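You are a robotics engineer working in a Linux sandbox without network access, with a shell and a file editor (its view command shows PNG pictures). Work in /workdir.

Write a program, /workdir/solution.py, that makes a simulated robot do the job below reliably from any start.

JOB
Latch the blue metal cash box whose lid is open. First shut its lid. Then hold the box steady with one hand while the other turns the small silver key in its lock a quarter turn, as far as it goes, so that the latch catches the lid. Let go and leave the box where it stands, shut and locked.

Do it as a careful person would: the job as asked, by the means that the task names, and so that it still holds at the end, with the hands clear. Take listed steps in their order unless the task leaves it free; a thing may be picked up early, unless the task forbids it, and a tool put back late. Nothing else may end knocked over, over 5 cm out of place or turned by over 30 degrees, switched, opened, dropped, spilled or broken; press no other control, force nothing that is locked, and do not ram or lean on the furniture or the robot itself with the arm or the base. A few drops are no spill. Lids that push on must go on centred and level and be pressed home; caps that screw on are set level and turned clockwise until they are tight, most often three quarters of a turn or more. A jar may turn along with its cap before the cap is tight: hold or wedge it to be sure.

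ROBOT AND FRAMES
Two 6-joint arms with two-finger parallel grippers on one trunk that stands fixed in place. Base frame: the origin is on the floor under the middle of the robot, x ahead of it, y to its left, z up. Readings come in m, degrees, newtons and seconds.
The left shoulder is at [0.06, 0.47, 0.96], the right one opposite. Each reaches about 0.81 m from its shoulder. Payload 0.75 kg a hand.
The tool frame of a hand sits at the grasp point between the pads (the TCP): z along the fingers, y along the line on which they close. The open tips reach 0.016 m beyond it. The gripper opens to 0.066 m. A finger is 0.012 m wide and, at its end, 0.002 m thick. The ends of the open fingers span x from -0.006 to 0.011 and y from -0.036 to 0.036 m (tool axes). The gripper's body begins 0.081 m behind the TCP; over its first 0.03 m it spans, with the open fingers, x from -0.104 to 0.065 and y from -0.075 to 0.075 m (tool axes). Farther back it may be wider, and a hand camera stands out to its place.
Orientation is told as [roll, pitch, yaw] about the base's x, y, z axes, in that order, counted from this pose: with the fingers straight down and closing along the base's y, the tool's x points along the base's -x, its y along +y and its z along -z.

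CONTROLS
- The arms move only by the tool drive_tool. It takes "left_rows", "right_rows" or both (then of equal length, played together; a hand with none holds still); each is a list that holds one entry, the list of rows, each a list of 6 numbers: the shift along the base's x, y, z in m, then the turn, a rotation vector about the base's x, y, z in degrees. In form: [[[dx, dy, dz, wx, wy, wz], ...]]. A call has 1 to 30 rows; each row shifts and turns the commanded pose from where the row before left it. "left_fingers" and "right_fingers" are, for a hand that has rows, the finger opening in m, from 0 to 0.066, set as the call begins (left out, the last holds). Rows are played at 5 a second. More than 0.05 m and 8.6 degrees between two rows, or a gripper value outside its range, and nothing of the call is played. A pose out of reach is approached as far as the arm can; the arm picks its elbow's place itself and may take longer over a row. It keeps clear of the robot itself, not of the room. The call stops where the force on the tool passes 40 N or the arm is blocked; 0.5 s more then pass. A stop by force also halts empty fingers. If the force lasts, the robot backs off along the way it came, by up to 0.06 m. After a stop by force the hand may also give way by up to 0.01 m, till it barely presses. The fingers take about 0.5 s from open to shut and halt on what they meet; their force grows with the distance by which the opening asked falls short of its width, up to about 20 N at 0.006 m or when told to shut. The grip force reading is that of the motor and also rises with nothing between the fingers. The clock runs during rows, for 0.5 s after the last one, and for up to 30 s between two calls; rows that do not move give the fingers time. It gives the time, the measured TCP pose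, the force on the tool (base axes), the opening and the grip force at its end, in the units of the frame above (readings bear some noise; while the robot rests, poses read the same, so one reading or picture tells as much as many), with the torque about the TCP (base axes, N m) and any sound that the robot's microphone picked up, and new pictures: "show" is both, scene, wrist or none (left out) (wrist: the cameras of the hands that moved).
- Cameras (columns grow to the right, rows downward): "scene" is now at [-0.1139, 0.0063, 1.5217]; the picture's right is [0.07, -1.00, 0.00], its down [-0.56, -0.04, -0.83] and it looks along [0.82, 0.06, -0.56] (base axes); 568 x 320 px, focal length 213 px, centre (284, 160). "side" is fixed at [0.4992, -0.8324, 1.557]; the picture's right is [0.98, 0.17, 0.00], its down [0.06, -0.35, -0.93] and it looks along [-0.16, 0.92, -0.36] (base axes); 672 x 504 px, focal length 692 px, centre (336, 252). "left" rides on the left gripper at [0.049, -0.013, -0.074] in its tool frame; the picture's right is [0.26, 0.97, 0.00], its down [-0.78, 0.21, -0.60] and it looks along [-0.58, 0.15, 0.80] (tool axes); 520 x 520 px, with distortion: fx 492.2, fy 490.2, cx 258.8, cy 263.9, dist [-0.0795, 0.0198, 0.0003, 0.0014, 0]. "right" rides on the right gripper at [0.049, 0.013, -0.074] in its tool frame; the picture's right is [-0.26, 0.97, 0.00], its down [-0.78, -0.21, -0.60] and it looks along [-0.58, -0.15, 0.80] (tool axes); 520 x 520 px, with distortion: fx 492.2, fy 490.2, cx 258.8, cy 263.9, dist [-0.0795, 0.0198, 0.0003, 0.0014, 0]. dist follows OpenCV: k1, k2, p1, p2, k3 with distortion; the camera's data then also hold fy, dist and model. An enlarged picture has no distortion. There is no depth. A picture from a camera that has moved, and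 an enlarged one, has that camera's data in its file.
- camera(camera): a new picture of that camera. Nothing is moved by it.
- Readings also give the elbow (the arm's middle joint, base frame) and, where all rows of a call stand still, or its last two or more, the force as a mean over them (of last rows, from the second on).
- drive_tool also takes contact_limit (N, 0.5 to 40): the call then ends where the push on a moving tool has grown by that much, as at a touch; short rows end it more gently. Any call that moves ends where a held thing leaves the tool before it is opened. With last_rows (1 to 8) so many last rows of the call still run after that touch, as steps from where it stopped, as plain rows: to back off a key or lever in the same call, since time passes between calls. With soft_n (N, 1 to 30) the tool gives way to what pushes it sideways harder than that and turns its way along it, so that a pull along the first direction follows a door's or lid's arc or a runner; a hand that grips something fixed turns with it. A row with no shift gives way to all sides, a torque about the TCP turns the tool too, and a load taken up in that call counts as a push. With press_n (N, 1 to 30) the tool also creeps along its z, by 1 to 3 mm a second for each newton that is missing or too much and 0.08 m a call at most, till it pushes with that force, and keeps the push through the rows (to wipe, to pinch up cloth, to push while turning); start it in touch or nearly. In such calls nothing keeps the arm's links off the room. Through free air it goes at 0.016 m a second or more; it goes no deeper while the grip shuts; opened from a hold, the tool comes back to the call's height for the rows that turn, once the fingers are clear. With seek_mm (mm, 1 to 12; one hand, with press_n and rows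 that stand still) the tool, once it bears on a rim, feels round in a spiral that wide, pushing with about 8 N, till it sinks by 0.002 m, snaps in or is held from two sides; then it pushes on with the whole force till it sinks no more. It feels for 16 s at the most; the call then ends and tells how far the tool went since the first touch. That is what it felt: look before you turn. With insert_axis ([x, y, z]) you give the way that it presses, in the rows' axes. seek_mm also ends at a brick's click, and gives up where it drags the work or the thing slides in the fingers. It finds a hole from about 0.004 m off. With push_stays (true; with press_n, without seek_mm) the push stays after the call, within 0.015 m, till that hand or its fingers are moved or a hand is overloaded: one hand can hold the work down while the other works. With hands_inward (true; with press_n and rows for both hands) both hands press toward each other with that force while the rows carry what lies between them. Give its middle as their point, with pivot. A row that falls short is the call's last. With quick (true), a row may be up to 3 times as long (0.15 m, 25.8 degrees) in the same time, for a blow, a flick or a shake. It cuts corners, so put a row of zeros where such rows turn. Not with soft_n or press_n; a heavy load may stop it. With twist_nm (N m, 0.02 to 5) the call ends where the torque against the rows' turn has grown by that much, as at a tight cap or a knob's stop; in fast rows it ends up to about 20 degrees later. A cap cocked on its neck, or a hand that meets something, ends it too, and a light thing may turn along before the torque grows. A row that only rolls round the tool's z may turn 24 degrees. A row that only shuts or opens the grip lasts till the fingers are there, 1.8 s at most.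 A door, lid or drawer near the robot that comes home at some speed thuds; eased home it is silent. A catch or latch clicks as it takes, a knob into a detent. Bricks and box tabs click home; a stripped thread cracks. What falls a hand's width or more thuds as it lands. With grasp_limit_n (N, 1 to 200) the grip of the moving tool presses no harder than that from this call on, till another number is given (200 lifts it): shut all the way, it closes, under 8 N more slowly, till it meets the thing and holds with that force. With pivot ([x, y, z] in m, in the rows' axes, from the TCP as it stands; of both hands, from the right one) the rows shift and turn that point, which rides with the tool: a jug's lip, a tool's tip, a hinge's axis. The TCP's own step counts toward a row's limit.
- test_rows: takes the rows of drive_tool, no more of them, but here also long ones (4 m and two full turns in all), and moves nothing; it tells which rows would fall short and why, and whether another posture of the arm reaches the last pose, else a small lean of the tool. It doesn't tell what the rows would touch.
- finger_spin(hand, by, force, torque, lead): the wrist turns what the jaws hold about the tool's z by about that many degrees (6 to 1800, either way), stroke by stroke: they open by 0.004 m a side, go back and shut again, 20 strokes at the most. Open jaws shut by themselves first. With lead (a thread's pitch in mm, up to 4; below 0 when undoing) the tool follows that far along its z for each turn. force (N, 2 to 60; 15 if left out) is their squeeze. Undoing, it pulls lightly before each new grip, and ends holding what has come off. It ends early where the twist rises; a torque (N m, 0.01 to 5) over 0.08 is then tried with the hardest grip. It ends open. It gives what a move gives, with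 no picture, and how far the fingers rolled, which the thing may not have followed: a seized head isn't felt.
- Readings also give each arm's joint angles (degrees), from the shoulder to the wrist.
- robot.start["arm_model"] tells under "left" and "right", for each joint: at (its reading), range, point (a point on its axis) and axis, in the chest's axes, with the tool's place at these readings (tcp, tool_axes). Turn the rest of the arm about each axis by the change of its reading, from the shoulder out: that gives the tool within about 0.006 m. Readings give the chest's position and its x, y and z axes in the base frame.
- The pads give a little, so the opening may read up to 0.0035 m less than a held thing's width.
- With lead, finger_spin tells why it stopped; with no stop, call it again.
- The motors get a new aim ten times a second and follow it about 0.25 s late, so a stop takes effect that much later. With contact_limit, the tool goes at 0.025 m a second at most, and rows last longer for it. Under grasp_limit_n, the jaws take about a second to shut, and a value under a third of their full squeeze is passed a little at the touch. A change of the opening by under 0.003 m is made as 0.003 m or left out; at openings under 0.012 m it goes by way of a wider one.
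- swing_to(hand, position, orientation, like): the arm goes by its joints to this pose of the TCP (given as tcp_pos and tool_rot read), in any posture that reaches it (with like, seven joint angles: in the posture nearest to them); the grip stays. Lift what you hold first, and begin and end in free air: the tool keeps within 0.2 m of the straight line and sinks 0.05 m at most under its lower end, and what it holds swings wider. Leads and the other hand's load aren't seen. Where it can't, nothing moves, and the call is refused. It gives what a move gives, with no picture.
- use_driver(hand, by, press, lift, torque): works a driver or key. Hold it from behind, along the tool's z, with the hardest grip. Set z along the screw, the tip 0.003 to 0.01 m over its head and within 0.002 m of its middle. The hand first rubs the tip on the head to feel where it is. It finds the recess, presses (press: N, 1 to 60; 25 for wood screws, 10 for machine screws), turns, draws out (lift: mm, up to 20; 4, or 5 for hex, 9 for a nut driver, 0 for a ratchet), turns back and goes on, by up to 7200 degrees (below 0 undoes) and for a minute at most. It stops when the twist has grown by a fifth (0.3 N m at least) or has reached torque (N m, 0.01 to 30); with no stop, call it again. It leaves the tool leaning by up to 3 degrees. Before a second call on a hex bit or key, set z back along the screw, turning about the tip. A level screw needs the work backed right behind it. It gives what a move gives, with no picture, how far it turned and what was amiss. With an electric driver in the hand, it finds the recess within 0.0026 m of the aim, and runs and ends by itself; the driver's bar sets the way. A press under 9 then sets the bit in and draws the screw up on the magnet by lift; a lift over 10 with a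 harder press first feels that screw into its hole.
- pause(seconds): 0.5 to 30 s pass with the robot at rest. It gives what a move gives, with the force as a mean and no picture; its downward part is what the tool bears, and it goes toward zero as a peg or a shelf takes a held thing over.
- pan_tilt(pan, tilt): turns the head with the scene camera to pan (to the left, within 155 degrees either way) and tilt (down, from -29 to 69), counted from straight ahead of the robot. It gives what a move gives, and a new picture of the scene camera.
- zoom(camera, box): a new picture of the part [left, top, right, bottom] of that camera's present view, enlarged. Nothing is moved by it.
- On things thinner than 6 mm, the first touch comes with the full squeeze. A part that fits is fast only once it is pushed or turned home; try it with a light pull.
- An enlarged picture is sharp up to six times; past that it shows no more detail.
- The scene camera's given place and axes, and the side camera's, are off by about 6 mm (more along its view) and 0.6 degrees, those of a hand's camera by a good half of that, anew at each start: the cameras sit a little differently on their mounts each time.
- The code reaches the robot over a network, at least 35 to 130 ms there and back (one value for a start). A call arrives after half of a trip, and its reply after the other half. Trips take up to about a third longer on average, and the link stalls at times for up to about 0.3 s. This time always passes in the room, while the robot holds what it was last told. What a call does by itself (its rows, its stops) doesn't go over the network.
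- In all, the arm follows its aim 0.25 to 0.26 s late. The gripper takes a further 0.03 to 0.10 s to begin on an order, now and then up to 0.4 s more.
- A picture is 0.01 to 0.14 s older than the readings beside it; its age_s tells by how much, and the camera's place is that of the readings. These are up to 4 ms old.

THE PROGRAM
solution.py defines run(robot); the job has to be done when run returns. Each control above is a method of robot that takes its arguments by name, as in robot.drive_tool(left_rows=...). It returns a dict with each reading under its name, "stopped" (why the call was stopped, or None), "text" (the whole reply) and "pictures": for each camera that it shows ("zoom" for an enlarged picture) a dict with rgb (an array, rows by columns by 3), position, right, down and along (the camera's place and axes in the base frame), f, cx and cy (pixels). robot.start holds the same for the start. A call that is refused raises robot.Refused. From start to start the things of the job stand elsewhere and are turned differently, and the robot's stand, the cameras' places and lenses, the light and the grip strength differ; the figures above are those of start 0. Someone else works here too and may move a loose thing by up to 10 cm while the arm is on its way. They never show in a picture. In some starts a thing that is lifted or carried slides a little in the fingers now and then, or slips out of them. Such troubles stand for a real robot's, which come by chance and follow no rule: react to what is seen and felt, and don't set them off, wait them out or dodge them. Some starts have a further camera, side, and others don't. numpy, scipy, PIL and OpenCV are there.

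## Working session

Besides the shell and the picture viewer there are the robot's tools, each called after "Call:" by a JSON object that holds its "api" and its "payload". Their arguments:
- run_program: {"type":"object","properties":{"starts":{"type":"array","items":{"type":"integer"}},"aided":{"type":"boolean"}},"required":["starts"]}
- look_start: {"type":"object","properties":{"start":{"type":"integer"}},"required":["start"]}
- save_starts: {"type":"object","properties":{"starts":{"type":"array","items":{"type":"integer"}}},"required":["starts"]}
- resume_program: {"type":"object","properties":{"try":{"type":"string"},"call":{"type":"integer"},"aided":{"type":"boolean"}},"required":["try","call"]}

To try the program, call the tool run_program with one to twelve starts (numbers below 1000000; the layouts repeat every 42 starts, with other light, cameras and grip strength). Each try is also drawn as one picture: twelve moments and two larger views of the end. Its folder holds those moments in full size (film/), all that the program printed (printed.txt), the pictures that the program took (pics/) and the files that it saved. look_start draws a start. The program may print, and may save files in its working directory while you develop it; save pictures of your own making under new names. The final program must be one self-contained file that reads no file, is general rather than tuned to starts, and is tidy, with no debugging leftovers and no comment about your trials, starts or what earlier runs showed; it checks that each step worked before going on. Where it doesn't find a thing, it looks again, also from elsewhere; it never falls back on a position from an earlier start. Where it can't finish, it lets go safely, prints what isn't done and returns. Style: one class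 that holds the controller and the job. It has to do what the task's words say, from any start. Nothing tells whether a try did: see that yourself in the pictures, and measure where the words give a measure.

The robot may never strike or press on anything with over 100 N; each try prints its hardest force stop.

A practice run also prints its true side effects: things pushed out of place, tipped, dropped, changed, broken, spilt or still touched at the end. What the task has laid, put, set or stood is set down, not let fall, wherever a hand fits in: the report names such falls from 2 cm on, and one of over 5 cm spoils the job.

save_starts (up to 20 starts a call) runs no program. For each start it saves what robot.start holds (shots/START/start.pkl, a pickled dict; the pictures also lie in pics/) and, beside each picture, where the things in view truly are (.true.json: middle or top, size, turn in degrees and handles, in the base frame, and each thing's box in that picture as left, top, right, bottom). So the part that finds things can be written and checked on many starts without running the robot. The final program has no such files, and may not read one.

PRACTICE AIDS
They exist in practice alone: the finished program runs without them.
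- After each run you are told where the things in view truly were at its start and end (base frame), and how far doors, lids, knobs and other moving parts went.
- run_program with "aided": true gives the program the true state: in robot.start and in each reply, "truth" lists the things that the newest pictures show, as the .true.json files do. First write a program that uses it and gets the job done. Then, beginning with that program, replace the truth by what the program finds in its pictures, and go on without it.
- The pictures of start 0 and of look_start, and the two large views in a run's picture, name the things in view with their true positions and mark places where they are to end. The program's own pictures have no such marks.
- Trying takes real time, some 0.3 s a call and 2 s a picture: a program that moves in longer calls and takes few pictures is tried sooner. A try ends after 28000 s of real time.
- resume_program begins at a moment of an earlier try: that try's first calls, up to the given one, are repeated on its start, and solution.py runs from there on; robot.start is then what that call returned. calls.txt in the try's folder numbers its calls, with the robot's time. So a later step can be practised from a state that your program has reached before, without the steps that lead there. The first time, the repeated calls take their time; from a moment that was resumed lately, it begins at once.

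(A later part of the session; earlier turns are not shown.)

```bash
cd /workdir/dev; cat build.sh; wc -l vis.py arm.py grips.py ctl.py job.py hooks.py; cat vis.py
```

```text
cd /workdir/dev && cat vis.py arm.py grips.py ctl.py job.py hooks.py $@ > ../solution.py
  403 vis.py
  135 arm.py
   36 grips.py
  331 ctl.py
  228 job.py
   73 hooks.py
 1206 total
"""Shuts the lid of the blue cash box, holds the box down with one hand and locks it with the other."""
import contextlib
import itertools
from types import SimpleNamespace

import cv2
import numpy as np
from scipy.spatial.transform import Rotation

X, Y, Z = np.eye(3)
HANDS = ("left", "right")
OTHER = {"left": "right", "right": "left"}

# ---------------------------------------------------------------- poses (4 x 4 matrices)


def unit(v):
    return np.asarray(v, float) / np.linalg.norm(v)


def turn(axis, degrees):
    return cv2.Rodrigues(unit(axis) * np.radians(degrees))[0]


def rotvec(rot):
    return Rotation.from_matrix(rot).as_rotvec(degrees=True)


def pose(place=(0, 0, 0), rot=np.eye(3)):
    out = np.eye(4)
    out[:3, :3], out[:3, 3] = rot, place
    return out


def inv(a):
    return pose(-a[:3, :3].T @ a[:3, 3], a[:3, :3].T)


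def carry(a, points):
    return np.asarray(points) @ a[:3, :3].T + a[:3, 3]


def axes(z, x):
    """The rotation with this z axis whose x axis is nearest to x."""
    z = unit(z)
    x = unit(x - z * np.dot(x, z))
    return np.column_stack([x, np.cross(z, x), z])


def gap(a, b):
    """The shift (m) and turn (degrees) that lead from pose a to pose b."""
    return np.r_[b[:3, 3] - a[:3, 3], rotvec(b[:3, :3] @ a[:3, :3].T)]


def stepped(a, step):
    return pose(a[:3, 3] + step[:3], cv2.Rodrigues(np.radians(step[3:6]))[0] @ a[:3, :3])


# ---------------------------------------------------------------- the shape of the cash box
# Box frame: origin in the middle of the rim, x from the lock to the hinge, y along the hinge, z up.
# Lid frame: origin on the hinge; key frame: origin on the face of the lock. Both lie as the box frame
# when the lid is shut and the key is unlocked (its bow level).

HALF_DEPTH, HALF_WIDTH, BODY_HEIGHT, LID_HEIGHT = 0.075, 0.105, 0.052, 0.024
HINGE = np.array([0.077, 0, 0])
LOCK = np.array([-HALF_DEPTH, 0, -0.024])
BOW_END = 0.0315
LID_STOP = 105  # degrees to which the lid opens
AJAR = 15  # degrees up to which the holding hand presses the lid home
BENCH = -0.1  # the box stands on a ream of paper


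def block(xs, ys, zs, radius=0.0):
    """Points on the edges of a block whose upright edges are rounded."""
    ring = []
    for k, (i, j) in enumerate(((1, 1), (0, 1), (0, 0), (1, 0))):
        centre = xs[i] + radius * (1 - 2 * i), ys[j] + radius * (1 - 2 * j)
        for a in np.radians(90 * k + np.linspace(0, 90, 5 if radius else 1)):
            ring.append(np.add(centre, radius * np.array([np.cos(a), np.sin(a)])))
    dense = [a + (b - a) * t for a, b in zip(ring, ring[1:] + ring[:1])
             for t in np.arange(0, 1, 0.02 / max(np.linalg.norm(b - a), 0.02))]
    return np.array([[*p, z] for p in dense for z in zs])


def disc(xs, radius):
    return np.array([[x, radius * np.cos(a), radius * np.sin(a)]
                     for x in xs for a in np.linspace(0, 2 * np.pi, 32, endpoint=False)])


SOLIDS = (
    ("body", block((-HALF_DEPTH, HALF_DEPTH), (-HALF_WIDTH, HALF_WIDTH), (-BODY_HEIGHT, 0), 0.004)),
    ("lid", block((-0.153, -0.0025), (-0.106, 0.106), (0.0007, 0.023))),
    ("lid", block((-0.164, -0.152), (-0.085, -0.031), (0.005, 0.0115))),
    ("key", disc((-0.002, 0), 0.0111)),
    ("key", block((-0.013, 0), (-0.004, 0.004), (-0.001, 0.001))),
    ("key", block((-BOW_END, -0.012), (-0.0105, 0.0105), (-0.0015, 0.0015))),
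)


def part_poses(lid, key):
    """Where the parts lie in the box frame; lid and key in degrees from shut and from unlocked."""
    return {"body": pose(), "lid": pose(HINGE, turn(Y, lid)), "key": pose(LOCK, turn(X, key))}


# ---------------------------------------------------------------- the shape of the hand (tool frame)

DOWN = np.diag([-1.0, 1.0, -1.0])
TIP_Z, PAD_X = 0.0155, 0.004


def finger_edges(opening):
    """For each finger, the line of its outline: back of the finger, tip, inner edge."""
    line = np.array([[0.0172, 0.0196, -0.0245], [0.0091, 0.0024, TIP_Z], [0.0091, 0, TIP_Z],
                     [-0.0007, 0, TIP_Z], [-0.0204, 0.0055, -0.0395]]) + [0, opening / 2, 0]
    return [line * [1, side, 1] for side in (-1, 1)]


# ---------------------------------------------------------------- pictures

GLARE = 130  # paint that mirrors a lamp or a window this brightly no longer looks blue
REACHES = (96, 96, 64, 64, 48, 32, 24, 16, 12, 10, 8, 6, 4, 3, 3)  # pixels within which a fit seeks the paint's border


def make_view(picture):
    """An undistorted picture with its pinhole model and a map of how blue each pixel is."""
    rgb = np.ascontiguousarray(picture["rgb"])
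    f = np.array([picture["f"], picture.get("fy", picture["f"])], float)
    centre = np.array([picture["cx"], picture["cy"]], float)
    if picture.get("dist") is not None:
        lens = np.array([[f[0], 0, centre[0]], [0, f[1], centre[1]], [0, 0, 1]])
        rgb = cv2.undistort(rgb, lens, np.array(picture["dist"], float))
    rgb = cv2.GaussianBlur(rgb.astype(np.float32), (0, 0), 0.8)
    camera = pose(picture["position"], axes(picture["along"], np.array(picture["right"], float)))
    return SimpleNamespace(rgb=rgb, blue=np.log((rgb[..., 2] + 8) / (rgb[..., 1] + 8)), f=f, centre=centre - 0.5,
                           camera=camera, size=np.array(rgb.shape[1::-1]), hidden=np.zeros(rgb.shape[:2], np.uint8))


def pixels(view, points):
    """The pixels of points in the camera's frame."""
    return points[..., :2] / points[..., 2:] * view.f + view.centre


def sample(image, at, border=cv2.BORDER_REPLICATE, fill=0, mode=cv2.INTER_LINEAR):
    at = at.astype(np.float32)
    return cv2.remap(image, at[..., 0], at[..., 1], mode, borderMode=border, borderValue=fill)


def fill(image, polygon, value):
    cv2.fillConvexPoly(image, np.round(polygon * 8).astype(np.int32), value, shift=3)


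def hide_fingers(view, mount, opening):
    """Marks the pixels that the hand's own fingers cover."""
    for line, side in zip(finger_edges(opening), (-1, 1)):
        root = np.array([[x, side * (opening / 2 + y), -0.05] for x in (-0.024, 0.024) for y in (0, 0.035)])
        at = pixels(view, carry(inv(mount), np.vstack([line, root]))).astype(np.float32)
        fill(view.hidden, cv2.convexHull(at)[:, 0], 1)
    view.hidden = cv2.dilate(view.hidden, np.ones((9, 9), np.uint8))


def draw_box(view, box, lid, key):
    """The box as the camera would see it (box: its pose in the camera's frame): a picture with 1 for
    blue paint and 2 for the lock and key, and each solid's part, outline in pixels and outline in 3D."""
    parts = part_poses(lid, key)
    facing_lock = inv(box)[0, 3] < -HALF_DEPTH - 0.01
    labels = np.zeros(view.size[::-1], np.uint8)
    hulls = []
    for part, points in SOLIDS:
        seen = carry(box @ parts[part], points)
        ahead = seen[:, 2] > 0.015
        if ahead.sum() < 4 or (part == "key" and not facing_lock):
            continue
        at = pixels(view, seen[ahead])
        order = cv2.convexHull(at.astype(np.float32), returnPoints=False)[:, 0]
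        fill(labels, at[order], 2 if part == "key" else 1)
        hulls.append((part, at[order], points[ahead][order], seen[ahead][order, 2]))
    return labels, hulls


def box_outline(view, box, lid, key):
    """Points along the border of the blue paint: their part, place in that part, pixel and the normal
    that leads off the paint."""
    labels, hulls = draw_box(view, box, lid, key)
    names, places, spots, normals = [], [], [], []
    for part, at, points, depth in hulls:
        length = np.r_[0, np.cumsum(np.linalg.norm(np.roll(at, -1, 0) - at, axis=1))]
        along = np.arange(1, length[-1], 2.5 if part == "key" else 4.0)
        i = np.searchsorted(length, along) - 1
        j = (i + 1) % len(at)
        t = ((along - length[i]) / (length[i + 1] - length[i]))[:, None]
        spots.append(at[i] + t * (at[j] - at[i]))
        near, far = (1 - t) / depth[i, None], t / depth[j, None]
        places.append((near * points[i] + far * points[j]) / (near + far))
        normal = (at[j] - at[i])[:, ::-1] * [1, -1] / (length[i + 1] - length[i])[:, None]
        normals.append(-normal if part == "key" else normal)
        names += [part] * len(along)
    if not names:
        return None
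    names, places, spots, normals = np.array(names), np.vstack(places), np.vstack(spots), np.vstack(normals)
    keep = ((spots > 5) & (spots < view.size - 6)).all(1)
    if inv(box)[2, 3] < 0.004 - BODY_HEIGHT:  # seen from so low, what the box stands on hides its foot
        keep &= places[:, 2] > 0.012 - BODY_HEIGHT
    if not keep.any():
        return None
    names, places, spots, normals = names[keep], places[keep], spots[keep], normals[keep]
    beside = spots[:, None] + normals[:, None] * np.array([-2.0, 2.0])[:, None]
    inner, outer = sample(labels, beside, mode=cv2.INTER_NEAREST).T
    covered = sample(view.hidden, beside, mode=cv2.INTER_NEAREST).any(1)
    keep = (inner == 1) & (outer == np.where(names == "key", 2, 0)) & ~covered
    return SimpleNamespace(part=names[keep], place=places[keep], at=spots[keep], normal=normals[keep])


def outline_pixels(view, outline, box, lid, key):
    """Where the points of an outline are seen when the box lies otherwise."""
    seen = np.empty_like(outline.place)
    for name, part in part_poses(lid, key).items():
        own = outline.part == name
        seen[own] = carry(box @ part, outline.place[own])
    return pixels(view, seen)


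def mark_paint(view, near):
    """Gives the view a map that is 1 on blue paint, -1 off it and near 0 where that cannot be told.
    What counts as blue is taken from the pixels near the box."""
    smooth = cv2.GaussianBlur(view.blue, (0, 0), 1.5)
    free = (view.hidden == 0) & (view.rgb.sum(2) > 10)
    levels = np.clip((smooth[free & near] + 0.1) * 300, 0, 255).astype(np.uint8)
    level = cv2.threshold(np.append(levels, np.uint8(0)), 0, 255, cv2.THRESH_OTSU)[0] / 300 - 0.1
    paint = np.tanh((smooth - level) / 0.06) * free
    view.paint = np.where(view.rgb.min(2) > GLARE, np.maximum(paint, -0.3), paint).astype(np.float32)


def rough_border(view, outline, reach):
    """How far along each normal the paint ends, and how clearly. Where all is paint or all is not, it is the whole reach."""
    steps = np.linspace(-reach, reach, 41)
    line = outline.at[:, None] + outline.normal[:, None] * steps[:, None]
    gain = np.cumsum(sample(view.paint, line, cv2.BORDER_CONSTANT), axis=1)
    best = (gain - np.abs(steps) * 4 / reach).argmax(1)
    return steps[best], np.clip(np.ptp(gain, axis=1) / 12, 0, 1)


def fine_border(view, outline, reach):
    """As rough_border, to a fraction of a pixel. Paint that is seen at a slant mirrors the room and looks
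    pale, so any change of colour counts as well, unless there is paint beyond it."""
    width = 3 if reach < 8 else 5
    steps = np.arange(-reach - width - 1, reach + width + 2.0)
    line = outline.at[:, None] + outline.normal[:, None] * steps[:, None]
    blind = sample(view.hidden, line, cv2.BORDER_CONSTANT, 1, cv2.INTER_NEAREST).astype(np.float32)
    kernel = np.r_[np.ones(width), 0, -np.ones(width)][None] / width
    change = np.linalg.norm(cv2.filter2D(np.sqrt(sample(view.rgb, line)), -1, kernel), axis=2)
    drop = np.maximum(cv2.filter2D(sample(view.blue, line), -1, kernel), 0) + 0.1 * np.tanh(change)
    beyond = sample(view.paint, line + 4 * outline.normal[:, None])
    drop *= np.clip(1.3 - 1.3 * beyond, 0, 1) * (cv2.filter2D(blind, -1, np.abs(kernel)) < 1e-3) * (np.abs(steps) <= reach)
    best = (drop * np.exp(-0.5 * (steps / reach) ** 2)).argmax(1)
    clarity = np.clip((drop[np.arange(len(best)), best] - 0.04) / 0.08, 0, 1)

    fine = steps[best, None] + np.arange(-3, 3.1, 0.5)
    colour = sample(view.rgb, outline.at[:, None] + outline.normal[:, None] * fine[..., None])
    change = colour[:, -1] - colour[:, 0]
    slope = np.maximum(np.einsum("nsc,nc->ns", np.diff(colour, axis=1), change), 1e-6) ** 2
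    return ((fine[:, 1:] - 0.25) * slope).sum(1) / slope.sum(1), clarity


def fit_box(view, state, start, root, reaches):
    """Fits the outline of the box to the picture. state(x) gives the box's pose in the camera's frame,
    the lid's angle and the key's; x is expected near zero, with the covariance root @ root.T."""
    x = np.array(start, float)
    for reach in reaches:
        outline = box_outline(view, *state(x))
        if outline is None or len(outline.at) < 25:
            return None
        offset, clarity = (rough_border if reach > 10 else fine_border)(view, outline, reach)
        moved = np.array([outline_pixels(view, outline, *state(x + 1e-3 * step)) for step in root.T])
        slopes = ((moved - outline.at) * outline.normal).sum(2).T / 1e-3
        move, scale = np.zeros(len(x)), max(reach / (2.5 if reach > 10 else 4), 0.8)
        for _ in range(6):
            weight = clarity / (1 + ((offset - slopes @ move) / scale) ** 2) / min(4 * scale, 24) ** 2
            firmness = slopes.T @ (slopes * weight[:, None]) + np.eye(len(x))
            move = np.linalg.solve(firmness, slopes.T @ (weight * offset) - np.linalg.solve(root, x))
        x += root @ move
    agrees = (np.abs(offset - slopes @ move) < 2.0) & (clarity > 0.2)
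    glare = sample(view.rgb, (outline.at - 4 * outline.normal)[None])[0].min(1) > GLARE
    cover = view.paint[draw_box(view, *state(x))[0] == 1].sum() / (np.maximum(view.paint, 0).sum() + 1)
    return SimpleNamespace(x=x, covariance=root @ np.linalg.solve(firmness, root.T), slopes=slopes, cover=cover,
                           support=agrees.sum(), match=agrees.sum() / np.where(glare & ~agrees, 0.3, 1).sum(),
                           agrees=agrees, outline=outline,  # DEV
                           surprise=np.sum(np.linalg.solve(root, x) ** 2))


def track_box(view, state, covariance, reach, rounds):
    """The best fit of the box within reach (pixels) of where state puts it; None if it is out of view. Many
    poses give nearly the same outline, so each round starts anew from some that are like the best so far."""
    root, size, random = np.linalg.cholesky(covariance), len(covariance), np.random.default_rng(0)
    drawn = draw_box(view, *state(np.zeros(size)))[0]
    mark_paint(view, cv2.dilate(drawn, np.ones((2 * reach, 2 * reach), np.uint8)) > 0)

    def best_of(fit, starts, spans):
        fits = [fit_box(view, state, start, root, [r for r in REACHES if r <= min(span, reach)])
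                for start, span in zip(starts, itertools.cycle(spans))]
        return max(filter(None, [fit] + fits), key=lambda fit: fit.match + fit.cover - 0.004 * fit.surprise, default=None)

    best = best_of(None, np.zeros((4, size)), (96, 48, 16, 8))
    best = best_of(best, random.normal(size=(6 * rounds, size)) @ root.T, (64, 64, 10))
    for _ in range(rounds if best else 0):
        firmness = best.slopes.T @ best.slopes / len(best.slopes) / 6 ** 2 + np.eye(size)
        steps = random.normal(size=(8, size)) @ (root @ np.linalg.cholesky(np.linalg.inv(firmness))).T
        best = best_of(best, best.x + np.vstack([steps, -steps]), (24, 12, 10, 8))
    return best


def box_guesses(view):
    """Rough (pose, lid angle) pairs for patches of blue paint that are shaped like the box, the best first."""
    smooth = cv2.GaussianBlur(view.blue, (0, 0), 1.5)
    top = np.percentile(smooth, 99.6)
    guesses = []
    for level in (top - 0.06, top - 0.11, top - 0.16):
        mask = cv2.morphologyEx((smooth > level).astype(np.uint8), cv2.MORPH_CLOSE, np.ones((3, 3), np.uint8))
        count, labels, stats, middles = cv2.connectedComponentsWithStats(mask)
        for i in sorted(range(1, count), key=lambda i: -stats[i, 4])[:2]:
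            if stats[i, 4] < 150:
                continue
            ray = view.camera[:3, :3] @ np.r_[(middles[i] - view.centre) / view.f, 1]
            for lid, yaw in itertools.product((LID_STOP, 60, 0), range(-75, 76, 15)):
                box = pose(view.camera[:3, 3] + 0.8 * ray, turn(Z, yaw))
                for _ in range(3):
                    seen = inv(view.camera) @ box
                    drawn = (draw_box(view, seen, lid, 0)[0] > 0).astype(np.uint8)
                    sums = cv2.moments(drawn)
                    if sums["m00"] < 20:
                        break
                    shift = (middles[i] - np.array([sums["m10"], sums["m01"]]) / sums["m00"]) / view.f
                    place = (seen[:3, 3] + np.r_[shift, 0] * seen[2, 3]) * np.sqrt(sums["m00"] / stats[i, 4])
                    box[:3, 3] = carry(view.camera, place)
                both = np.count_nonzero(drawn & (labels == i))
                if 0.3 < seen[2, 3] < 1.6:
                    guesses.append((both / (sums["m00"] + stats[i, 4] - both), box, lid))
    return [guess[1:] for guess in sorted(guesses, key=lambda guess: -guess[0])[:8]]


def place_box(view, box, lid, key, reach, rounds):
    """Fits the upright box near this pose in a picture from the head camera."""
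    def state(x):
        return inv(view.camera) @ stepped(box, x[:6]), lid + x[6], key

    fit = track_box(view, state, np.diag([0.03, 0.03, 0.03, 0.5, 0.5, 8, 8]) ** 2, reach, rounds)
    if fit:
        fit.box, fit.lid = stepped(box, fit.x[:6] * [1, 1, 1, 0, 0, 1]), np.clip(lid + fit.x[6], 0, LID_STOP)
    return fit


def key_angle(view, box):
    """The key's angle, by the end face of its bow, which is bare metal and brighter than what lies beside it
    (box: its pose in the camera's frame); None if that is unclear."""
    angles = np.arange(-30, 150.0)
    face = np.array([[[-BOW_END, y, z] for y in np.linspace(-0.009, 0.009, 13)] for z in (-0.0025, 0, 0.0025)])
    shifts = np.array(list(itertools.product([0], *[np.linspace(-0.002, 0.002, 9)] * 2)))
    scores = []
    for angle in angles:
        points = carry(part_poses(0, angle)["key"], face) + shifts[:, None, None]
        at = pixels(view, carry(box, points))
        tone = np.sqrt(sample(view.rgb, at.reshape(len(shifts), -1, 2))[..., :2].mean(2)).reshape(at.shape[:3])
        ridge = np.clip(tone[:, 1] - np.maximum(tone[:, 0], tone[:, 2]), -1, 6)
        scores.append((ridge - 1.5 * sample(view.paint, at[:, 1])).mean(1).max())
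    best = np.argmax(scores)
    rival = np.array(scores)[np.abs((angles - angles[best] + 90) % 180 - 90) > 25].max()
    return angles[best] if scores[best] > max(rival + 0.25, 2) and -20 < angles[best] < 102 else None


def finger_points(opening):
    """Points on the outline of the fingers, and the outline's direction at each."""
    points, directions = [], []
    for line in finger_edges(opening):
        for i, count in ((0, 30), (2, 12), (3, 40)):
            points += [line[i] + t * (line[i + 1] - line[i]) for t in (np.arange(count) + 1) / (count + 1)]
            directions += [line[i + 1] - line[i]] * count
    return np.array(points), np.array(directions)


def fit_mount(view, mount, opening):
    """Corrects the hand camera's pose in the tool frame by where it sees the fingers. Gives the pose
    and the share of the fingers' outline that was found."""
    points, directions = finger_points(opening)
    points, directions = carry(inv(mount), points), directions @ mount[:3, :3]
    tangent = pixels(view, points + 1e-3 * directions) - pixels(view, points)
    normal = tangent[:, ::-1] * [1, -1] / np.linalg.norm(tangent, axis=1, keepdims=True)
    tone = np.sqrt(view.rgb + 4)
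    across, down = (cv2.Sobel(tone, cv2.CV_32F, *order) / 8 for order in ((1, 0), (0, 1)))

    def strength(at):
        change = (sample(across, at, cv2.BORDER_CONSTANT) * normal[:, :1]
                  + sample(down, at, cv2.BORDER_CONSTANT) * normal[:, 1:])
        return np.linalg.norm(change, axis=-1)

    shift = np.zeros(3)
    for span, count in (((0.009, 0.009, 0.012), (37, 37, 17)), ((0.0006, 0.0006, 0.0015), (9, 9, 11))):
        grid = shift + np.array(list(itertools.product(*map(np.linspace, np.negative(span), span, count))))
        scores = [np.minimum(strength(pixels(view, points - chunk[:, None])), 0.4 if span[0] > 0.001 else 0.8).sum(1)
                  for chunk in np.array_split(grid, 20)]
        shift = grid[np.concatenate(scores).argmax()]
    at = pixels(view, points - shift)
    inside = ((at > 3) & (at < view.size - 4)).all(1)
    found = np.max([strength((at + normal * s)[None])[0] for s in (-1, 0, 1)], axis=0) > 0.15
    return mount @ pose(shift), found[inside].mean()
```

```bash
cd /workdir/dev; cat arm.py grips.py ctl.py
```

```text
# ---------------------------------------------------------------- the arms

JOINTS = [0, 1, 3, 4, 5, 6]  # the third reading belongs to no joint
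STEP_SCALE = np.array([1, 1, 1, 0.0035, 0.0035, 0.0035])  # metres that a shift or a degree counts for


def make_arm(model, chest):
    rot = np.array(model["tool_axes"], float)
    tool = pose(model["tcp"], axes(rot[2], rot[0]))
    axis = np.array(model["axis"], float)[JOINTS] @ chest[:3, :3].T
    axis /= np.linalg.norm(axis, axis=1, keepdims=True)
    return SimpleNamespace(home=np.array(model["at"], float)[JOINTS], limits=np.array(model["range"], float)[JOINTS],
                           point=carry(chest, np.array(model["point"], float)[JOINTS]), axis=axis,
                           cross=np.cross(np.eye(3), axis[:, None]), tool=chest @ tool)


def corrected(arm, offsets, shift):
    """The arm whose joints stand this much beyond their readings and which is shifted as a whole."""
    return SimpleNamespace(**{**vars(arm), "home": arm.home - offsets, "point": arm.point + shift,
                              "tool": pose(shift) @ arm.tool})


def forward(arm, joints):
    """The tool's pose at these joint angles, with a point on each joint's axis and that axis."""
    angle = np.radians(joints - arm.home)[:, None, None]
    turns = np.eye(3) + np.sin(angle) * arm.cross + (1 - np.cos(angle)) * arm.cross @ arm.cross
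    rot, shift, points, spins = np.eye(3), np.zeros(3), [], []
    for own, point, axis in zip(turns, arm.point, arm.axis):
        points.append(rot @ point + shift)
        spins.append(rot @ axis)
        rot = rot @ own
        shift = points[-1] - rot @ point
    return pose(shift, rot) @ arm.tool, np.array(points), np.array(spins)


def rates(arm, joints):
    """The tool's shift (m) and turn (degrees) for a degree of each joint."""
    tool, points, spins = forward(arm, joints)
    return np.vstack([np.radians(np.cross(spins, tool[:3, 3] - points)).T, spins.T])


def joint_step(arm, joints, step):
    """The change of the joints that moves the tool by a small step."""
    scaled = rates(arm, joints) * STEP_SCALE[:, None]
    return np.linalg.solve(scaled.T @ scaled + 2e-9 * np.eye(6), scaled.T @ (step * STEP_SCALE))


def solve(arm, target, seed):
    """Joint angles for a pose of the tool, found from the seed on; None if it is out of reach."""
    joints = np.array(seed, float)
    for _ in range(30):
        error = gap(forward(arm, joints)[0], target)
        if np.linalg.norm(error * STEP_SCALE) < 2e-5:
            return joints
        step = joint_step(arm, joints, error)
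        joints += step * min(1, 30 / np.abs(step).max())
        joints[2] = np.clip(joints[2], 3, 177)
    return None


def folded(joints):
    """By how many degrees the hand is bent back farther than the forearm leaves room for."""
    return np.abs(joints[..., 4]) - np.interp(np.abs(joints[..., 3]), [40, 95], [116, 92])


def within(arm, joints, margin):
    return bool((np.minimum(joints - arm.limits[:, 0], arm.limits[:, 1] - joints) > margin).all() and folded(joints) < 0)


def postures(arm, target, margin=8):
    """Every posture within the joints' ranges that gives this pose."""
    wrist = carry(target, carry(inv(arm.tool), arm.point[4])) - arm.point[1]
    span = np.linalg.norm(arm.point[2] - arm.point[1]) + np.linalg.norm(arm.point[4] - arm.point[2])
    if np.linalg.norm(wrist) > span:
        return []
    bearing = np.degrees(np.arctan2(wrist[1], wrist[0])) * arm.axis[0, 2]
    joints = solve(arm, target, [bearing, 20, 90, 40, 60, 0])
    if joints is None:
        return []
    both = joints, joints * [1, 1, 1, 1, -1, 1] + [0, 0, 0, 180, 0, 180]
    return [q for q in ((q + 180) % 360 - 180 for q in both) if within(arm, q, margin)]


def follow(arm, poses, joints):
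    """The postures along a chain of poses, from this posture on; None where the arm cannot keep to it."""
    chain = []
    for target in poses:
        joints = solve(arm, target, joints)
        if joints is None or not within(arm, joints, 6) or abs(joints[4]) < 10:
            return None
        chain.append(joints)
    return np.array(chain)


def strain(arm, chain):
    """Grows as a chain of postures nears a stretched arm, a straight or folded wrist or a joint's end."""
    room = np.minimum(chain - arm.limits[:, 0], arm.limits[:, 1] - chain).min(0)
    return (np.maximum(25 - room, 0).sum() + np.interp(chain[:, 2].min(), [0, 50, 62], [100, 9, 0])
            + max(30 - np.abs(chain[:, 4]).min(), 0) + 3 * max(folded(chain).max() + 8, 0))


def between(a, b, shift=0.02, degrees=6):
    """Poses on the straight way from a to b, in steps of at most this size."""
    step = gap(a, b)
    count = int(max(np.linalg.norm(step[:3]) / shift, np.linalg.norm(step[3:]) / degrees)) + 1
    return [stepped(a, step * (i + 1) / count) for i in range(count)]


HAND_BALLS = np.array(
    [[PAD_X, side * y, z, r] for y, z, r in
     ((0.036, 0.008, 0.009), (0.045, -0.025, 0.02), (0.052, -0.06, 0.025), (0.055, -0.096, 0.025)) for side in (-1, 1)]
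    + [[0, 0, -0.096, 0.03], [0.048, 0, -0.08, 0.025], [-0.075, 0, -0.112, 0.035], [0, 0, -0.15, 0.04]])
ON_HAND, BEHIND_FINGERS = slice(0, len(HAND_BALLS)), slice(6, None)
ON_FOREARM = slice(len(HAND_BALLS), len(HAND_BALLS) + 5)
FAR_AWAY = np.array([[0, 0, 9.0, 0]])


def arm_balls(arm, joints):
    """Balls (x, y, z, radius) that enclose the hand with open fingers, the forearm and the upper arm."""
    tool, points, _ = forward(arm, joints)
    links = [[*(points[a] + t * (points[b] - points[a])), 0.04]
             for a, b in ((4, 2), (2, 1)) for t in (0, 0.2, 0.4, 0.6, 0.8)]
    return np.vstack([np.column_stack([carry(tool, HAND_BALLS[:, :3]), HAND_BALLS[:, 3]]), links])


def ball_gap(a, b):
    return (np.linalg.norm(a[:, None, :3] - b[:, :3], axis=2) - a[:, None, 3] - b[:, 3]).min()


def block_gap(balls, frame, low, high):
    """The least distance of the balls from a block that spans from low to high in this frame."""
    at = carry(inv(frame), balls[:, :3])
    return (np.linalg.norm(at - np.clip(at, low, high), axis=1) - balls[:, 3]).min()


# ---------------------------------------------------------------- the hand at the box (box frame)

WIDE, ROUND_LID, ROUND_KEY = 0.066, 0.042, 0.03  # finger openings
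HOLD_SPOTS = ((-0.012, 0.045), (-0.028, 0.06), (-0.042, 0.072))  # on the lid, ever nearer to its corner


def lid_grip(style, angle, depth=0.016, opening=ROUND_LID, slack=0.0):
    """The tool with a finger on each face of the lid, reaching depth in from its side, the inner finger
    slack away from it. As the lid comes down the fingers dip, so that it can slide off the inner one."""
    side, first_dip, slant = style
    dip = np.interp(angle, [20, 70, 100], [30, max(first_dip, 0), first_dip])
    rot = turn(Z, side * slant) @ turn(X, side * dip) @ axes(-side * Y, -X)
    depth += opening * max(-np.sin(np.radians(dip)), 0)
    tip = np.array([-0.128, side * (HALF_WIDTH - depth), min(-depth * np.tan(np.radians(dip)), 0.02) - slack])
    return part_poses(angle, 0)["lid"] @ pose(tip - rot @ [PAD_X, -np.sign(rot[2, 1]) * opening / 2, TIP_Z], rot)


def before_lid(style, angle, depth):
    """The tool with the lid's side midway between the wide open fingers."""
    return lid_grip(style, angle, depth, WIDE, (WIDE - LID_HEIGHT) / 2)


def hold_grip(style, height=0.0):
    """The tool with its fingertips at this height over the shut lid."""
    side, spot, heading, pitch, roll = style
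    rot = axes(turn(Z, -side * heading) @ turn(Y, pitch) @ X, -Z) @ turn(Z, roll)
    return pose([spot[0], side * spot[1], LID_HEIGHT + height] - rot @ [PAD_X, 0, TIP_Z], rot)


def key_grip(angle, back=0.0, up=0.0):
    """The tool with the bow of the key flat between its pads, or this far before it. It slopes down a
    little, to keep the gripper's body off the bench."""
    rot = axes(turn(Y, 8) @ X, -Y) @ turn(Z, angle)
    return pose(LOCK + [-0.023, 0, up] - rot @ [0.002, 0, 0.004 + back], rot)


# ---------------------------------------------------------------- the controller and the job

# The least lead (degrees) by which a joint's aim has to run ahead before friction lets it go down or up.
BREAKAWAY = np.array([[-0.08, -1.25, -0.5, -0.1, -0.1, -0.05], [0.08, -0.2, 0.0, 0.1, 0.1, 0.05]])
# The most that it needs in free air; more would only press on what is in the way.
MOST_LEAD = np.array([[-0.6, -4.5, -2.5, -1.5, -1.2, -1.5], [0.6, 0.5, 1.2, 1.5, 1.2, 1.5]])
# What is unknown of a hand's true pose: an offset of each joint, and a further shift and turn.
HAND_DOUBT = np.diag([1.0, 1.0, 1.0, 2.5, 2.0, 2.5, 0.012, 0.012, 0.012, 0.8, 0.8, 0.8]) ** 2
HAND_DRIFT = np.diag([0.0] * 6 + [0.005] * 3 + [1.2] * 3) ** 2


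class CashBoxJob:
    """Drives the robot through the job. A step that does not work raises a RuntimeError that says why."""

    def __init__(self, robot):
        self.robot = robot
        self.now, self.last = dict(robot.start), robot.start
        chest = pose(self.now["chest position"], np.array(self.now["chest axes"], float).T)
        self.model = {h: make_arm(self.now["arm_model"][h], chest) for h in HANDS}
        self.home = {h: self.joints(h) for h in HANDS}
        self.way_out = {h: [] for h in HANDS}
        self.aim = {h: self.read_pose(h) for h in HANDS}
        self.forget_errors()
        self.mount, self.mount_match = {}, {}
        for h in HANDS:
            view = make_view(self.now["pictures"][h])
            self.mount[h], self.mount_match[h] = fit_mount(view, inv(self.read_pose(h)) @ view.camera, self.opening(h))
        self.head = make_view(self.now["pictures"]["scene"])
        self.box, self.lid, self.key = None, 0.0, 0.0
        self.shut = self.locked = False
        self.tried = []
        self.random = np.random.default_rng(0)

    # ------------------------------------------------------------ readings

    def call(self, control, **arguments):
        reply = getattr(self.robot, control)(**arguments)
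        self.now.update(reply)
        if "clock" in reply:
            self.last = reply
        return reply

    def joints(self, hand):
        return np.array(self.now[hand + "_joint angles"], float)[JOINTS]

    def opening(self, hand):
        return self.now[hand + "_gripper_width"]

    def read_pose(self, hand):
        rot = Rotation.from_euler("xyz", self.now[hand + "_tool_rot"], degrees=True).as_matrix()
        return pose(self.now[hand + "_tcp_pos"], rot @ DOWN)

    def forget_errors(self):
        """Takes the readings at face value until the hands' cameras show how they err."""
        self.arm = dict(self.model)
        self.error = {h: np.zeros(12) for h in HANDS}
        self.doubt = {h: HAND_DOUBT for h in HANDS}
        self.looked_from = {h: self.joints(h) for h in HANDS}

    def correction(self, hand, joints):
        """The matrix that turns a hand's errors into the step from its pose as read to its true pose."""
        return np.hstack([rates(self.model[hand], joints), np.eye(6)])

    def tool(self, hand):
        """The hand's true pose, as far as its pictures have shown it."""
        return stepped(self.read_pose(hand), self.correction(hand, self.joints(hand)) @ self.error[hand])

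    def as_read(self, hand, target, joints):
        """What the readings say when the hand, near this posture, truly is at the target."""
        return stepped(target, -self.correction(hand, joints) @ self.error[hand])

    # ------------------------------------------------------------ looking

    def hide_arms(self, view, hands, box):
        """Marks the pixels in which these arms may cover a box at this pose."""
        for hand in hands:
            balls = arm_balls(self.arm[hand], self.joints(hand))
            seen = carry(inv(view.camera), balls[:, :3])
            nearer = np.linalg.norm(seen, axis=1) < np.linalg.norm(box[:3, 3] - view.camera[:3, 3]) + 0.1
            for centre, radius in zip(seen[nearer], balls[nearer, 3]):
                if centre[2] > 0.08:
                    at = tuple(int(v) for v in pixels(view, centre))
                    cv2.circle(view.hidden, at, int(view.f[0] * (radius + 0.012) / centre[2]), 1, -1)

    def zoom_on(self, point, radius):
        """An enlarged picture from the head camera of all within radius of the point; None if it is out of view."""
        seen = carry(inv(self.head.camera), point)
        at, half = pixels(self.head, seen), self.head.f[0] * radius / seen[2]
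        if seen[2] < 0.1 or (at < 0.6 * half).any() or (at > self.head.size - 0.6 * half).any():
            return None
        frame = np.clip([at - half, at + half], 0, self.head.size).astype(int)
        return make_view(self.call("zoom", camera="scene", box=frame.ravel().tolist())["pictures"]["zoom"])

    def turn_head(self, pan, tilt):
        reply = self.call("pan_tilt", pan=float(pan), tilt=float(np.clip(tilt, -29, 69)))
        self.head = make_view(reply["pictures"]["scene"])

    def inspect(self, box, lid):
        """The fit of a box near this pose in an enlarged picture from the head camera; None if there is none."""
        view = self.zoom_on(carry(box, [0.02, 0, 0.04]), 0.19)
        if view is None:
            way = box[:3, 3] - self.head.camera[:3, 3]
            self.turn_head(*np.degrees([np.arctan2(way[1], way[0]), -np.arcsin(unit(way)[2])]))
            view = self.zoom_on(carry(box, [0.02, 0, 0.04]), 0.19)
        if view is None:
            return None
        self.hide_arms(view, HANDS, box)
        fit = place_box(view, box, lid, self.key, 48, 2)
        self.note("place", view, fit)  # DEV
        if fit is None or fit.match < 0.7 or fit.support < 80:
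            return None
        if self.box is not None:  # a picture tells distance poorly, and the box stays at its height
            eye, way = view.camera[:3, 3], fit.box[:3, 3] - view.camera[:3, 3]
            fit.box[:3, 3] = eye + way * (self.box[2, 3] - eye[2]) / way[2]
        return fit

    def search(self):
        """The fit of the box anywhere in the head camera's present view; None if it is not seen."""
        self.head = make_view(self.call("camera", camera="scene")["pictures"]["scene"])
        rough = filter(None, [place_box(self.head, box, lid, self.key, 16, 1) for box, lid in box_guesses(self.head)])
        fits = (self.inspect(fit.box, fit.lid) for fit in sorted(rough, key=lambda fit: -fit.match - fit.cover)[:3])
        return next(filter(None, fits), None)

    def find_box(self):
        """Finds the box and its lid with the head camera, turning the head where they are not seen."""
        for direction in (None, (0, 40), (35, 40), (-35, 40), (0, 20), (0, 60), (70, 35), (-70, 35)):
            if direction:
                self.turn_head(*direction)
            fit = self.search()
            if fit:
                self.box, self.lid = fit.box, fit.lid
                for hand in HANDS:
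                    self.doubt[hand] = self.doubt[hand] + 2 * HAND_DRIFT
                return
        raise RuntimeError("the cash box is not to be seen")

    def watch_box(self):
        """Checks with the head camera that nobody has moved the box."""
        fit = self.inspect(self.box, self.lid) or self.search()
        self.note_watch(fit)  # DEV
        if fit and np.linalg.norm(gap(self.box, fit.box) * STEP_SCALE) > 0.014:
            self.box, self.lid = fit.box, fit.lid
            raise RuntimeError("the box has been moved")

    def look(self, hand, lid_doubt=1.0):
        """Takes a picture with the hand's camera and learns from the box in it where the hand truly is and how
        the lid stands. Gives the picture, or None if it does not agree with the box."""
        view = make_view(self.call("camera", camera=hand)["pictures"][hand])
        if self.mount_match[hand] < 0.9 and self.opening(hand) > 0.025:
            mount, match = fit_mount(view, self.mount[hand], self.opening(hand))
            if match > self.mount_match[hand]:
                self.mount[hand], self.mount_match[hand] = mount, match
        view.camera = self.tool(hand) @ self.mount[hand]
        hide_fingers(view, self.mount[hand], self.opening(hand))
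        self.hide_arms(view, [OTHER[hand]], self.box)
        joints, read = self.joints(hand), self.read_pose(hand)
        correction = self.correction(hand, joints)
        doubt = np.diag([0.0] * 12 + [lid_doubt ** 2])
        moved = np.linalg.norm(joints - self.looked_from[hand])
        doubt[:12, :12] = self.doubt[hand] + HAND_DRIFT * min(0.2 + moved / 40, 1.5)

        def state(x):
            camera = stepped(read, correction @ (self.error[hand] + x[:12])) @ self.mount[hand]
            return inv(camera) @ self.box, self.lid + x[12], self.key

        fit = track_box(view, state, doubt, 96, 4)
        self.note("look " + hand, view, fit)  # DEV
        if fit is None or fit.match < 0.75 or fit.support < 60 or fit.surprise > 45:
            return None
        self.error[hand] = self.error[hand] + fit.x[:12]
        self.doubt[hand], self.looked_from[hand] = fit.covariance[:12, :12], joints
        self.arm[hand] = corrected(self.model[hand], self.error[hand][:6], self.error[hand][6:9])
        self.lid = max(self.lid + fit.x[12], 0.0)
        view.camera = self.tool(hand) @ self.mount[hand]
        return view

    def read_key(self, view):
        """Takes the key's angle from a picture that look gave. Tells whether it could be seen."""
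        angle = view and key_angle(view, inv(view.camera) @ self.box)
        self.note_key(angle)  # DEV
        if angle is not None:
            self.key = float(np.clip(angle, 0, 90))
        return angle is not None

    # ------------------------------------------------------------ moving

    def play(self, hand, aims, fingers=None, rest=0, **options):
        """Sends the hand's aim through these poses. Gives the reason if the move was stopped."""
        rows, last = [], self.aim[hand]
        for aim in aims:
            for part in between(last, aim, 0.045, 8):
                rows.append(gap(last, part).tolist())
                last = part
        rows += [[0.0] * 6] * rest
        if fingers is not None:
            options[hand + "_fingers"] = fingers
        for first in range(0, len(rows), 30):
            stopped = self.call("drive_tool", **{hand + "_rows": [rows[first:first + 30]]}, **options)["stopped"]
            if stopped:
                self.aim[hand] = self.read_pose(hand)
                return stopped
        self.aim[hand] = last
        return None

    def aims_for(self, hand, targets):
        """Where to aim for these true poses: ahead of them, against sag and friction."""
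        arm, joints, read = self.model[hand], self.joints(hand), self.read_pose(hand)
        lead = np.clip(joint_step(arm, joints, gap(read, self.aim[hand])), *MOST_LEAD)
        aims = []
        for target in targets:
            wanted = self.as_read(hand, target, joints)
            step = joint_step(arm, joints, gap(read, wanted))
            lead = np.where(step < -0.1, np.minimum(lead, BREAKAWAY[0]), lead)
            lead = np.where(step > 0.1, np.maximum(lead, BREAKAWAY[1]), lead)
            joints, read = joints + step, wanted
            aims.append(stepped(wanted, rates(arm, joints) @ lead))
        return aims

    def lead(self, hand, targets, **options):
        """Moves the hand through these true poses. The joints' friction alone may stop it, so it goes on once."""
        for _ in range(2):
            stopped = self.play(hand, self.aims_for(hand, targets), **options)
            if not stopped:
                return
            distances = [np.linalg.norm(gap(self.tool(hand), target) * STEP_SCALE) for target in targets]
            targets = targets[np.argmin(distances or [0]):]
        raise RuntimeError(f"the {hand} hand was stopped: {stopped}")

    def move(self, hand, target, speed=0.1, **options):
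        """Moves the hand straight to a true pose (speed in m a second)."""
        self.lead(hand, between(self.tool(hand), target, speed / 5), **options)

    def settle(self, hand, target, shift=0.0015, speed=0.1, **options):
        """Moves the hand to a true pose and corrects it until it rests there."""
        for _ in range(8):
            self.move(hand, target, speed, rest=1, **options)
            left = gap(self.tool(hand), target)
            if np.linalg.norm(left[:3]) < shift and np.linalg.norm(left[3:]) < 500 * shift:
                return
        if np.linalg.norm(left[:3]) > 3 * shift:
            raise RuntimeError(f"the {hand} hand does not get to its place")

    def set_fingers(self, hand, opening):
        self.play(hand, [], fingers=opening, rest=3)

    def clearance(self, hand, joints, others, lid=None, parts=slice(None)):
        """How far this posture keeps from the box, the bench, what stands behind it and the robot itself."""
        whole = arm_balls(self.arm[hand], joints)
        balls = whole[parts]
        in_box = carry(inv(self.box), balls[:, :3])
        lid = self.box @ part_poses(self.lid if lid is None else lid, 0)["lid"]
        return min(
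            block_gap(balls, self.box, (LOCK[0] - BOW_END, -HALF_WIDTH, -1), (HINGE[0], HALF_WIDTH, 0)),
            block_gap(balls, lid, (-0.165, -HALF_WIDTH, 0), (0, HALF_WIDTH, LID_HEIGHT)),
            block_gap(balls, self.box, (-0.09, -0.16, -1), (0.14, 0.16, -BODY_HEIGHT)),
            block_gap(balls, pose(), (-1, -0.15, 0), (-0.06, 0.15, 2)),
            (in_box[:, 2] - balls[:, 3])[:-3].min() - BENCH,
            0.33 - (in_box[:, 0] + balls[:, 3]).max(),
            ball_gap(whole[ON_HAND][:-1], whole[ON_FOREARM][1:]) + 0.05,
            ball_gap(balls, others))

    def other_balls(self, hand):
        return arm_balls(self.arm[OTHER[hand]], self.joints(OTHER[hand]))

    def routes(self, hand, goal):
        """Free ways by the joints from the present posture to the goal, the short ones first."""
        arm, start, others = self.arm[hand], self.joints(hand), self.other_balls(hand)
        ends = [self.clearance(hand, q, others) - 0.004 for q in (start, goal)]

        def free(a, b):
            for t in self.random.permutation(np.linspace(0, 1, int(np.abs(b - a).max() / 5) + 2)):
                q = a + t * (b - a)
                need = min(0.045, *(room + 0.001 * np.abs(q - end).max() for room, end in zip(ends, (start, goal))))
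                if np.abs(q - start).max() > 10 and not within(arm, q, 2) or self.clearance(hand, q, others) < need:
                    return False
            return True

        if free(start, goal):
            yield [goal]
        for spread in np.linspace(5, 40, 300):
            lift = np.array([0, -1, -0.3, 0, 0, 0]) * spread
            noise = self.random.normal(size=(2, 6)) * spread * [0.4, 0.3, 0.4, 0.7, 0.7, 0.7]
            for stops in ([(start + goal) / 2 + lift + noise[0]], [start + lift + noise[0] / 2, goal + lift + noise[1] / 2]):
                if all(free(a, b) for a, b in zip([start] + stops, stops + [goal])):
                    yield stops + [goal]

    def swing(self, hand, goal):
        """Takes the arm straight by its joints to a posture, in short swings."""
        start = self.joints(hand)
        count = int(np.abs(goal - start).max() / 50) + 1
        for i in range(count):
            joints = start + (goal - start) * (i + 1) / count
            tool = forward(self.model[hand], joints + BREAKAWAY.mean(0))[0]
            stopped = self.call("swing_to", hand=hand, position=tool[:3, 3].tolist(), like=np.insert(joints, 2, 0).tolist(),
                                orientation=Rotation.from_matrix(tool[:3, :3] @ DOWN).as_euler("xyz", degrees=True).tolist())["stopped"]
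            self.aim[hand] = self.read_pose(hand) if stopped else tool
            if stopped:
                raise RuntimeError(f"the {hand} arm was stopped: {stopped}")

    def travel(self, hand, goal):
        """Takes the arm through free air to a posture. Tells whether there was a way."""
        for attempt in range(5):
            route = next(itertools.islice(self.routes(hand, goal), attempt, None), None)
            if route is None:
                break
            try:
                for joints in route:
                    self.swing(hand, joints)
                return True
            except self.robot.Refused:
                continue
        return False

    def viewpoints(self, hand, near):
        """Postures close to this one from which the hand's camera sees the whole box, the best first.
        A low view is a poor one: from there the lid mirrors the room."""
        arm, others = self.arm[hand], self.other_balls(hand)
        camera = forward(arm, near)[0] @ self.mount[hand]
        middle = carry(self.box, [0.02, 0, 0.03] if self.lid > 45 else [-0.02, 0, -0.015])
        bearing = np.degrees(np.arctan2(*(camera[:3, 3] - middle)[1::-1]))
        found = []
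        for swing, height, distance, roll in itertools.product(
                (0, -20, 20, -45, 45), (15, 30, 45, 60), (0.26, 0.32), (0, -40, 40)):
            way = -turn(Z, bearing + swing) @ turn(Y, -height) @ X
            looking = pose(middle - distance * way, axes(way, camera[:3, 0]) @ turn(Z, roll) @ turn(X, -8))
            joints = solve(arm, looking @ inv(self.mount[hand]), near)
            if joints is not None and within(arm, joints, 8) and self.clearance(hand, joints, others) > 0.04:
                found.append((np.linalg.norm((joints - near) * [1, 1, 1, 1, 1, 0.5]) + 50 * (height < 30), joints))
        return [joints for _, joints in sorted(found, key=lambda pair: pair[0])]
```

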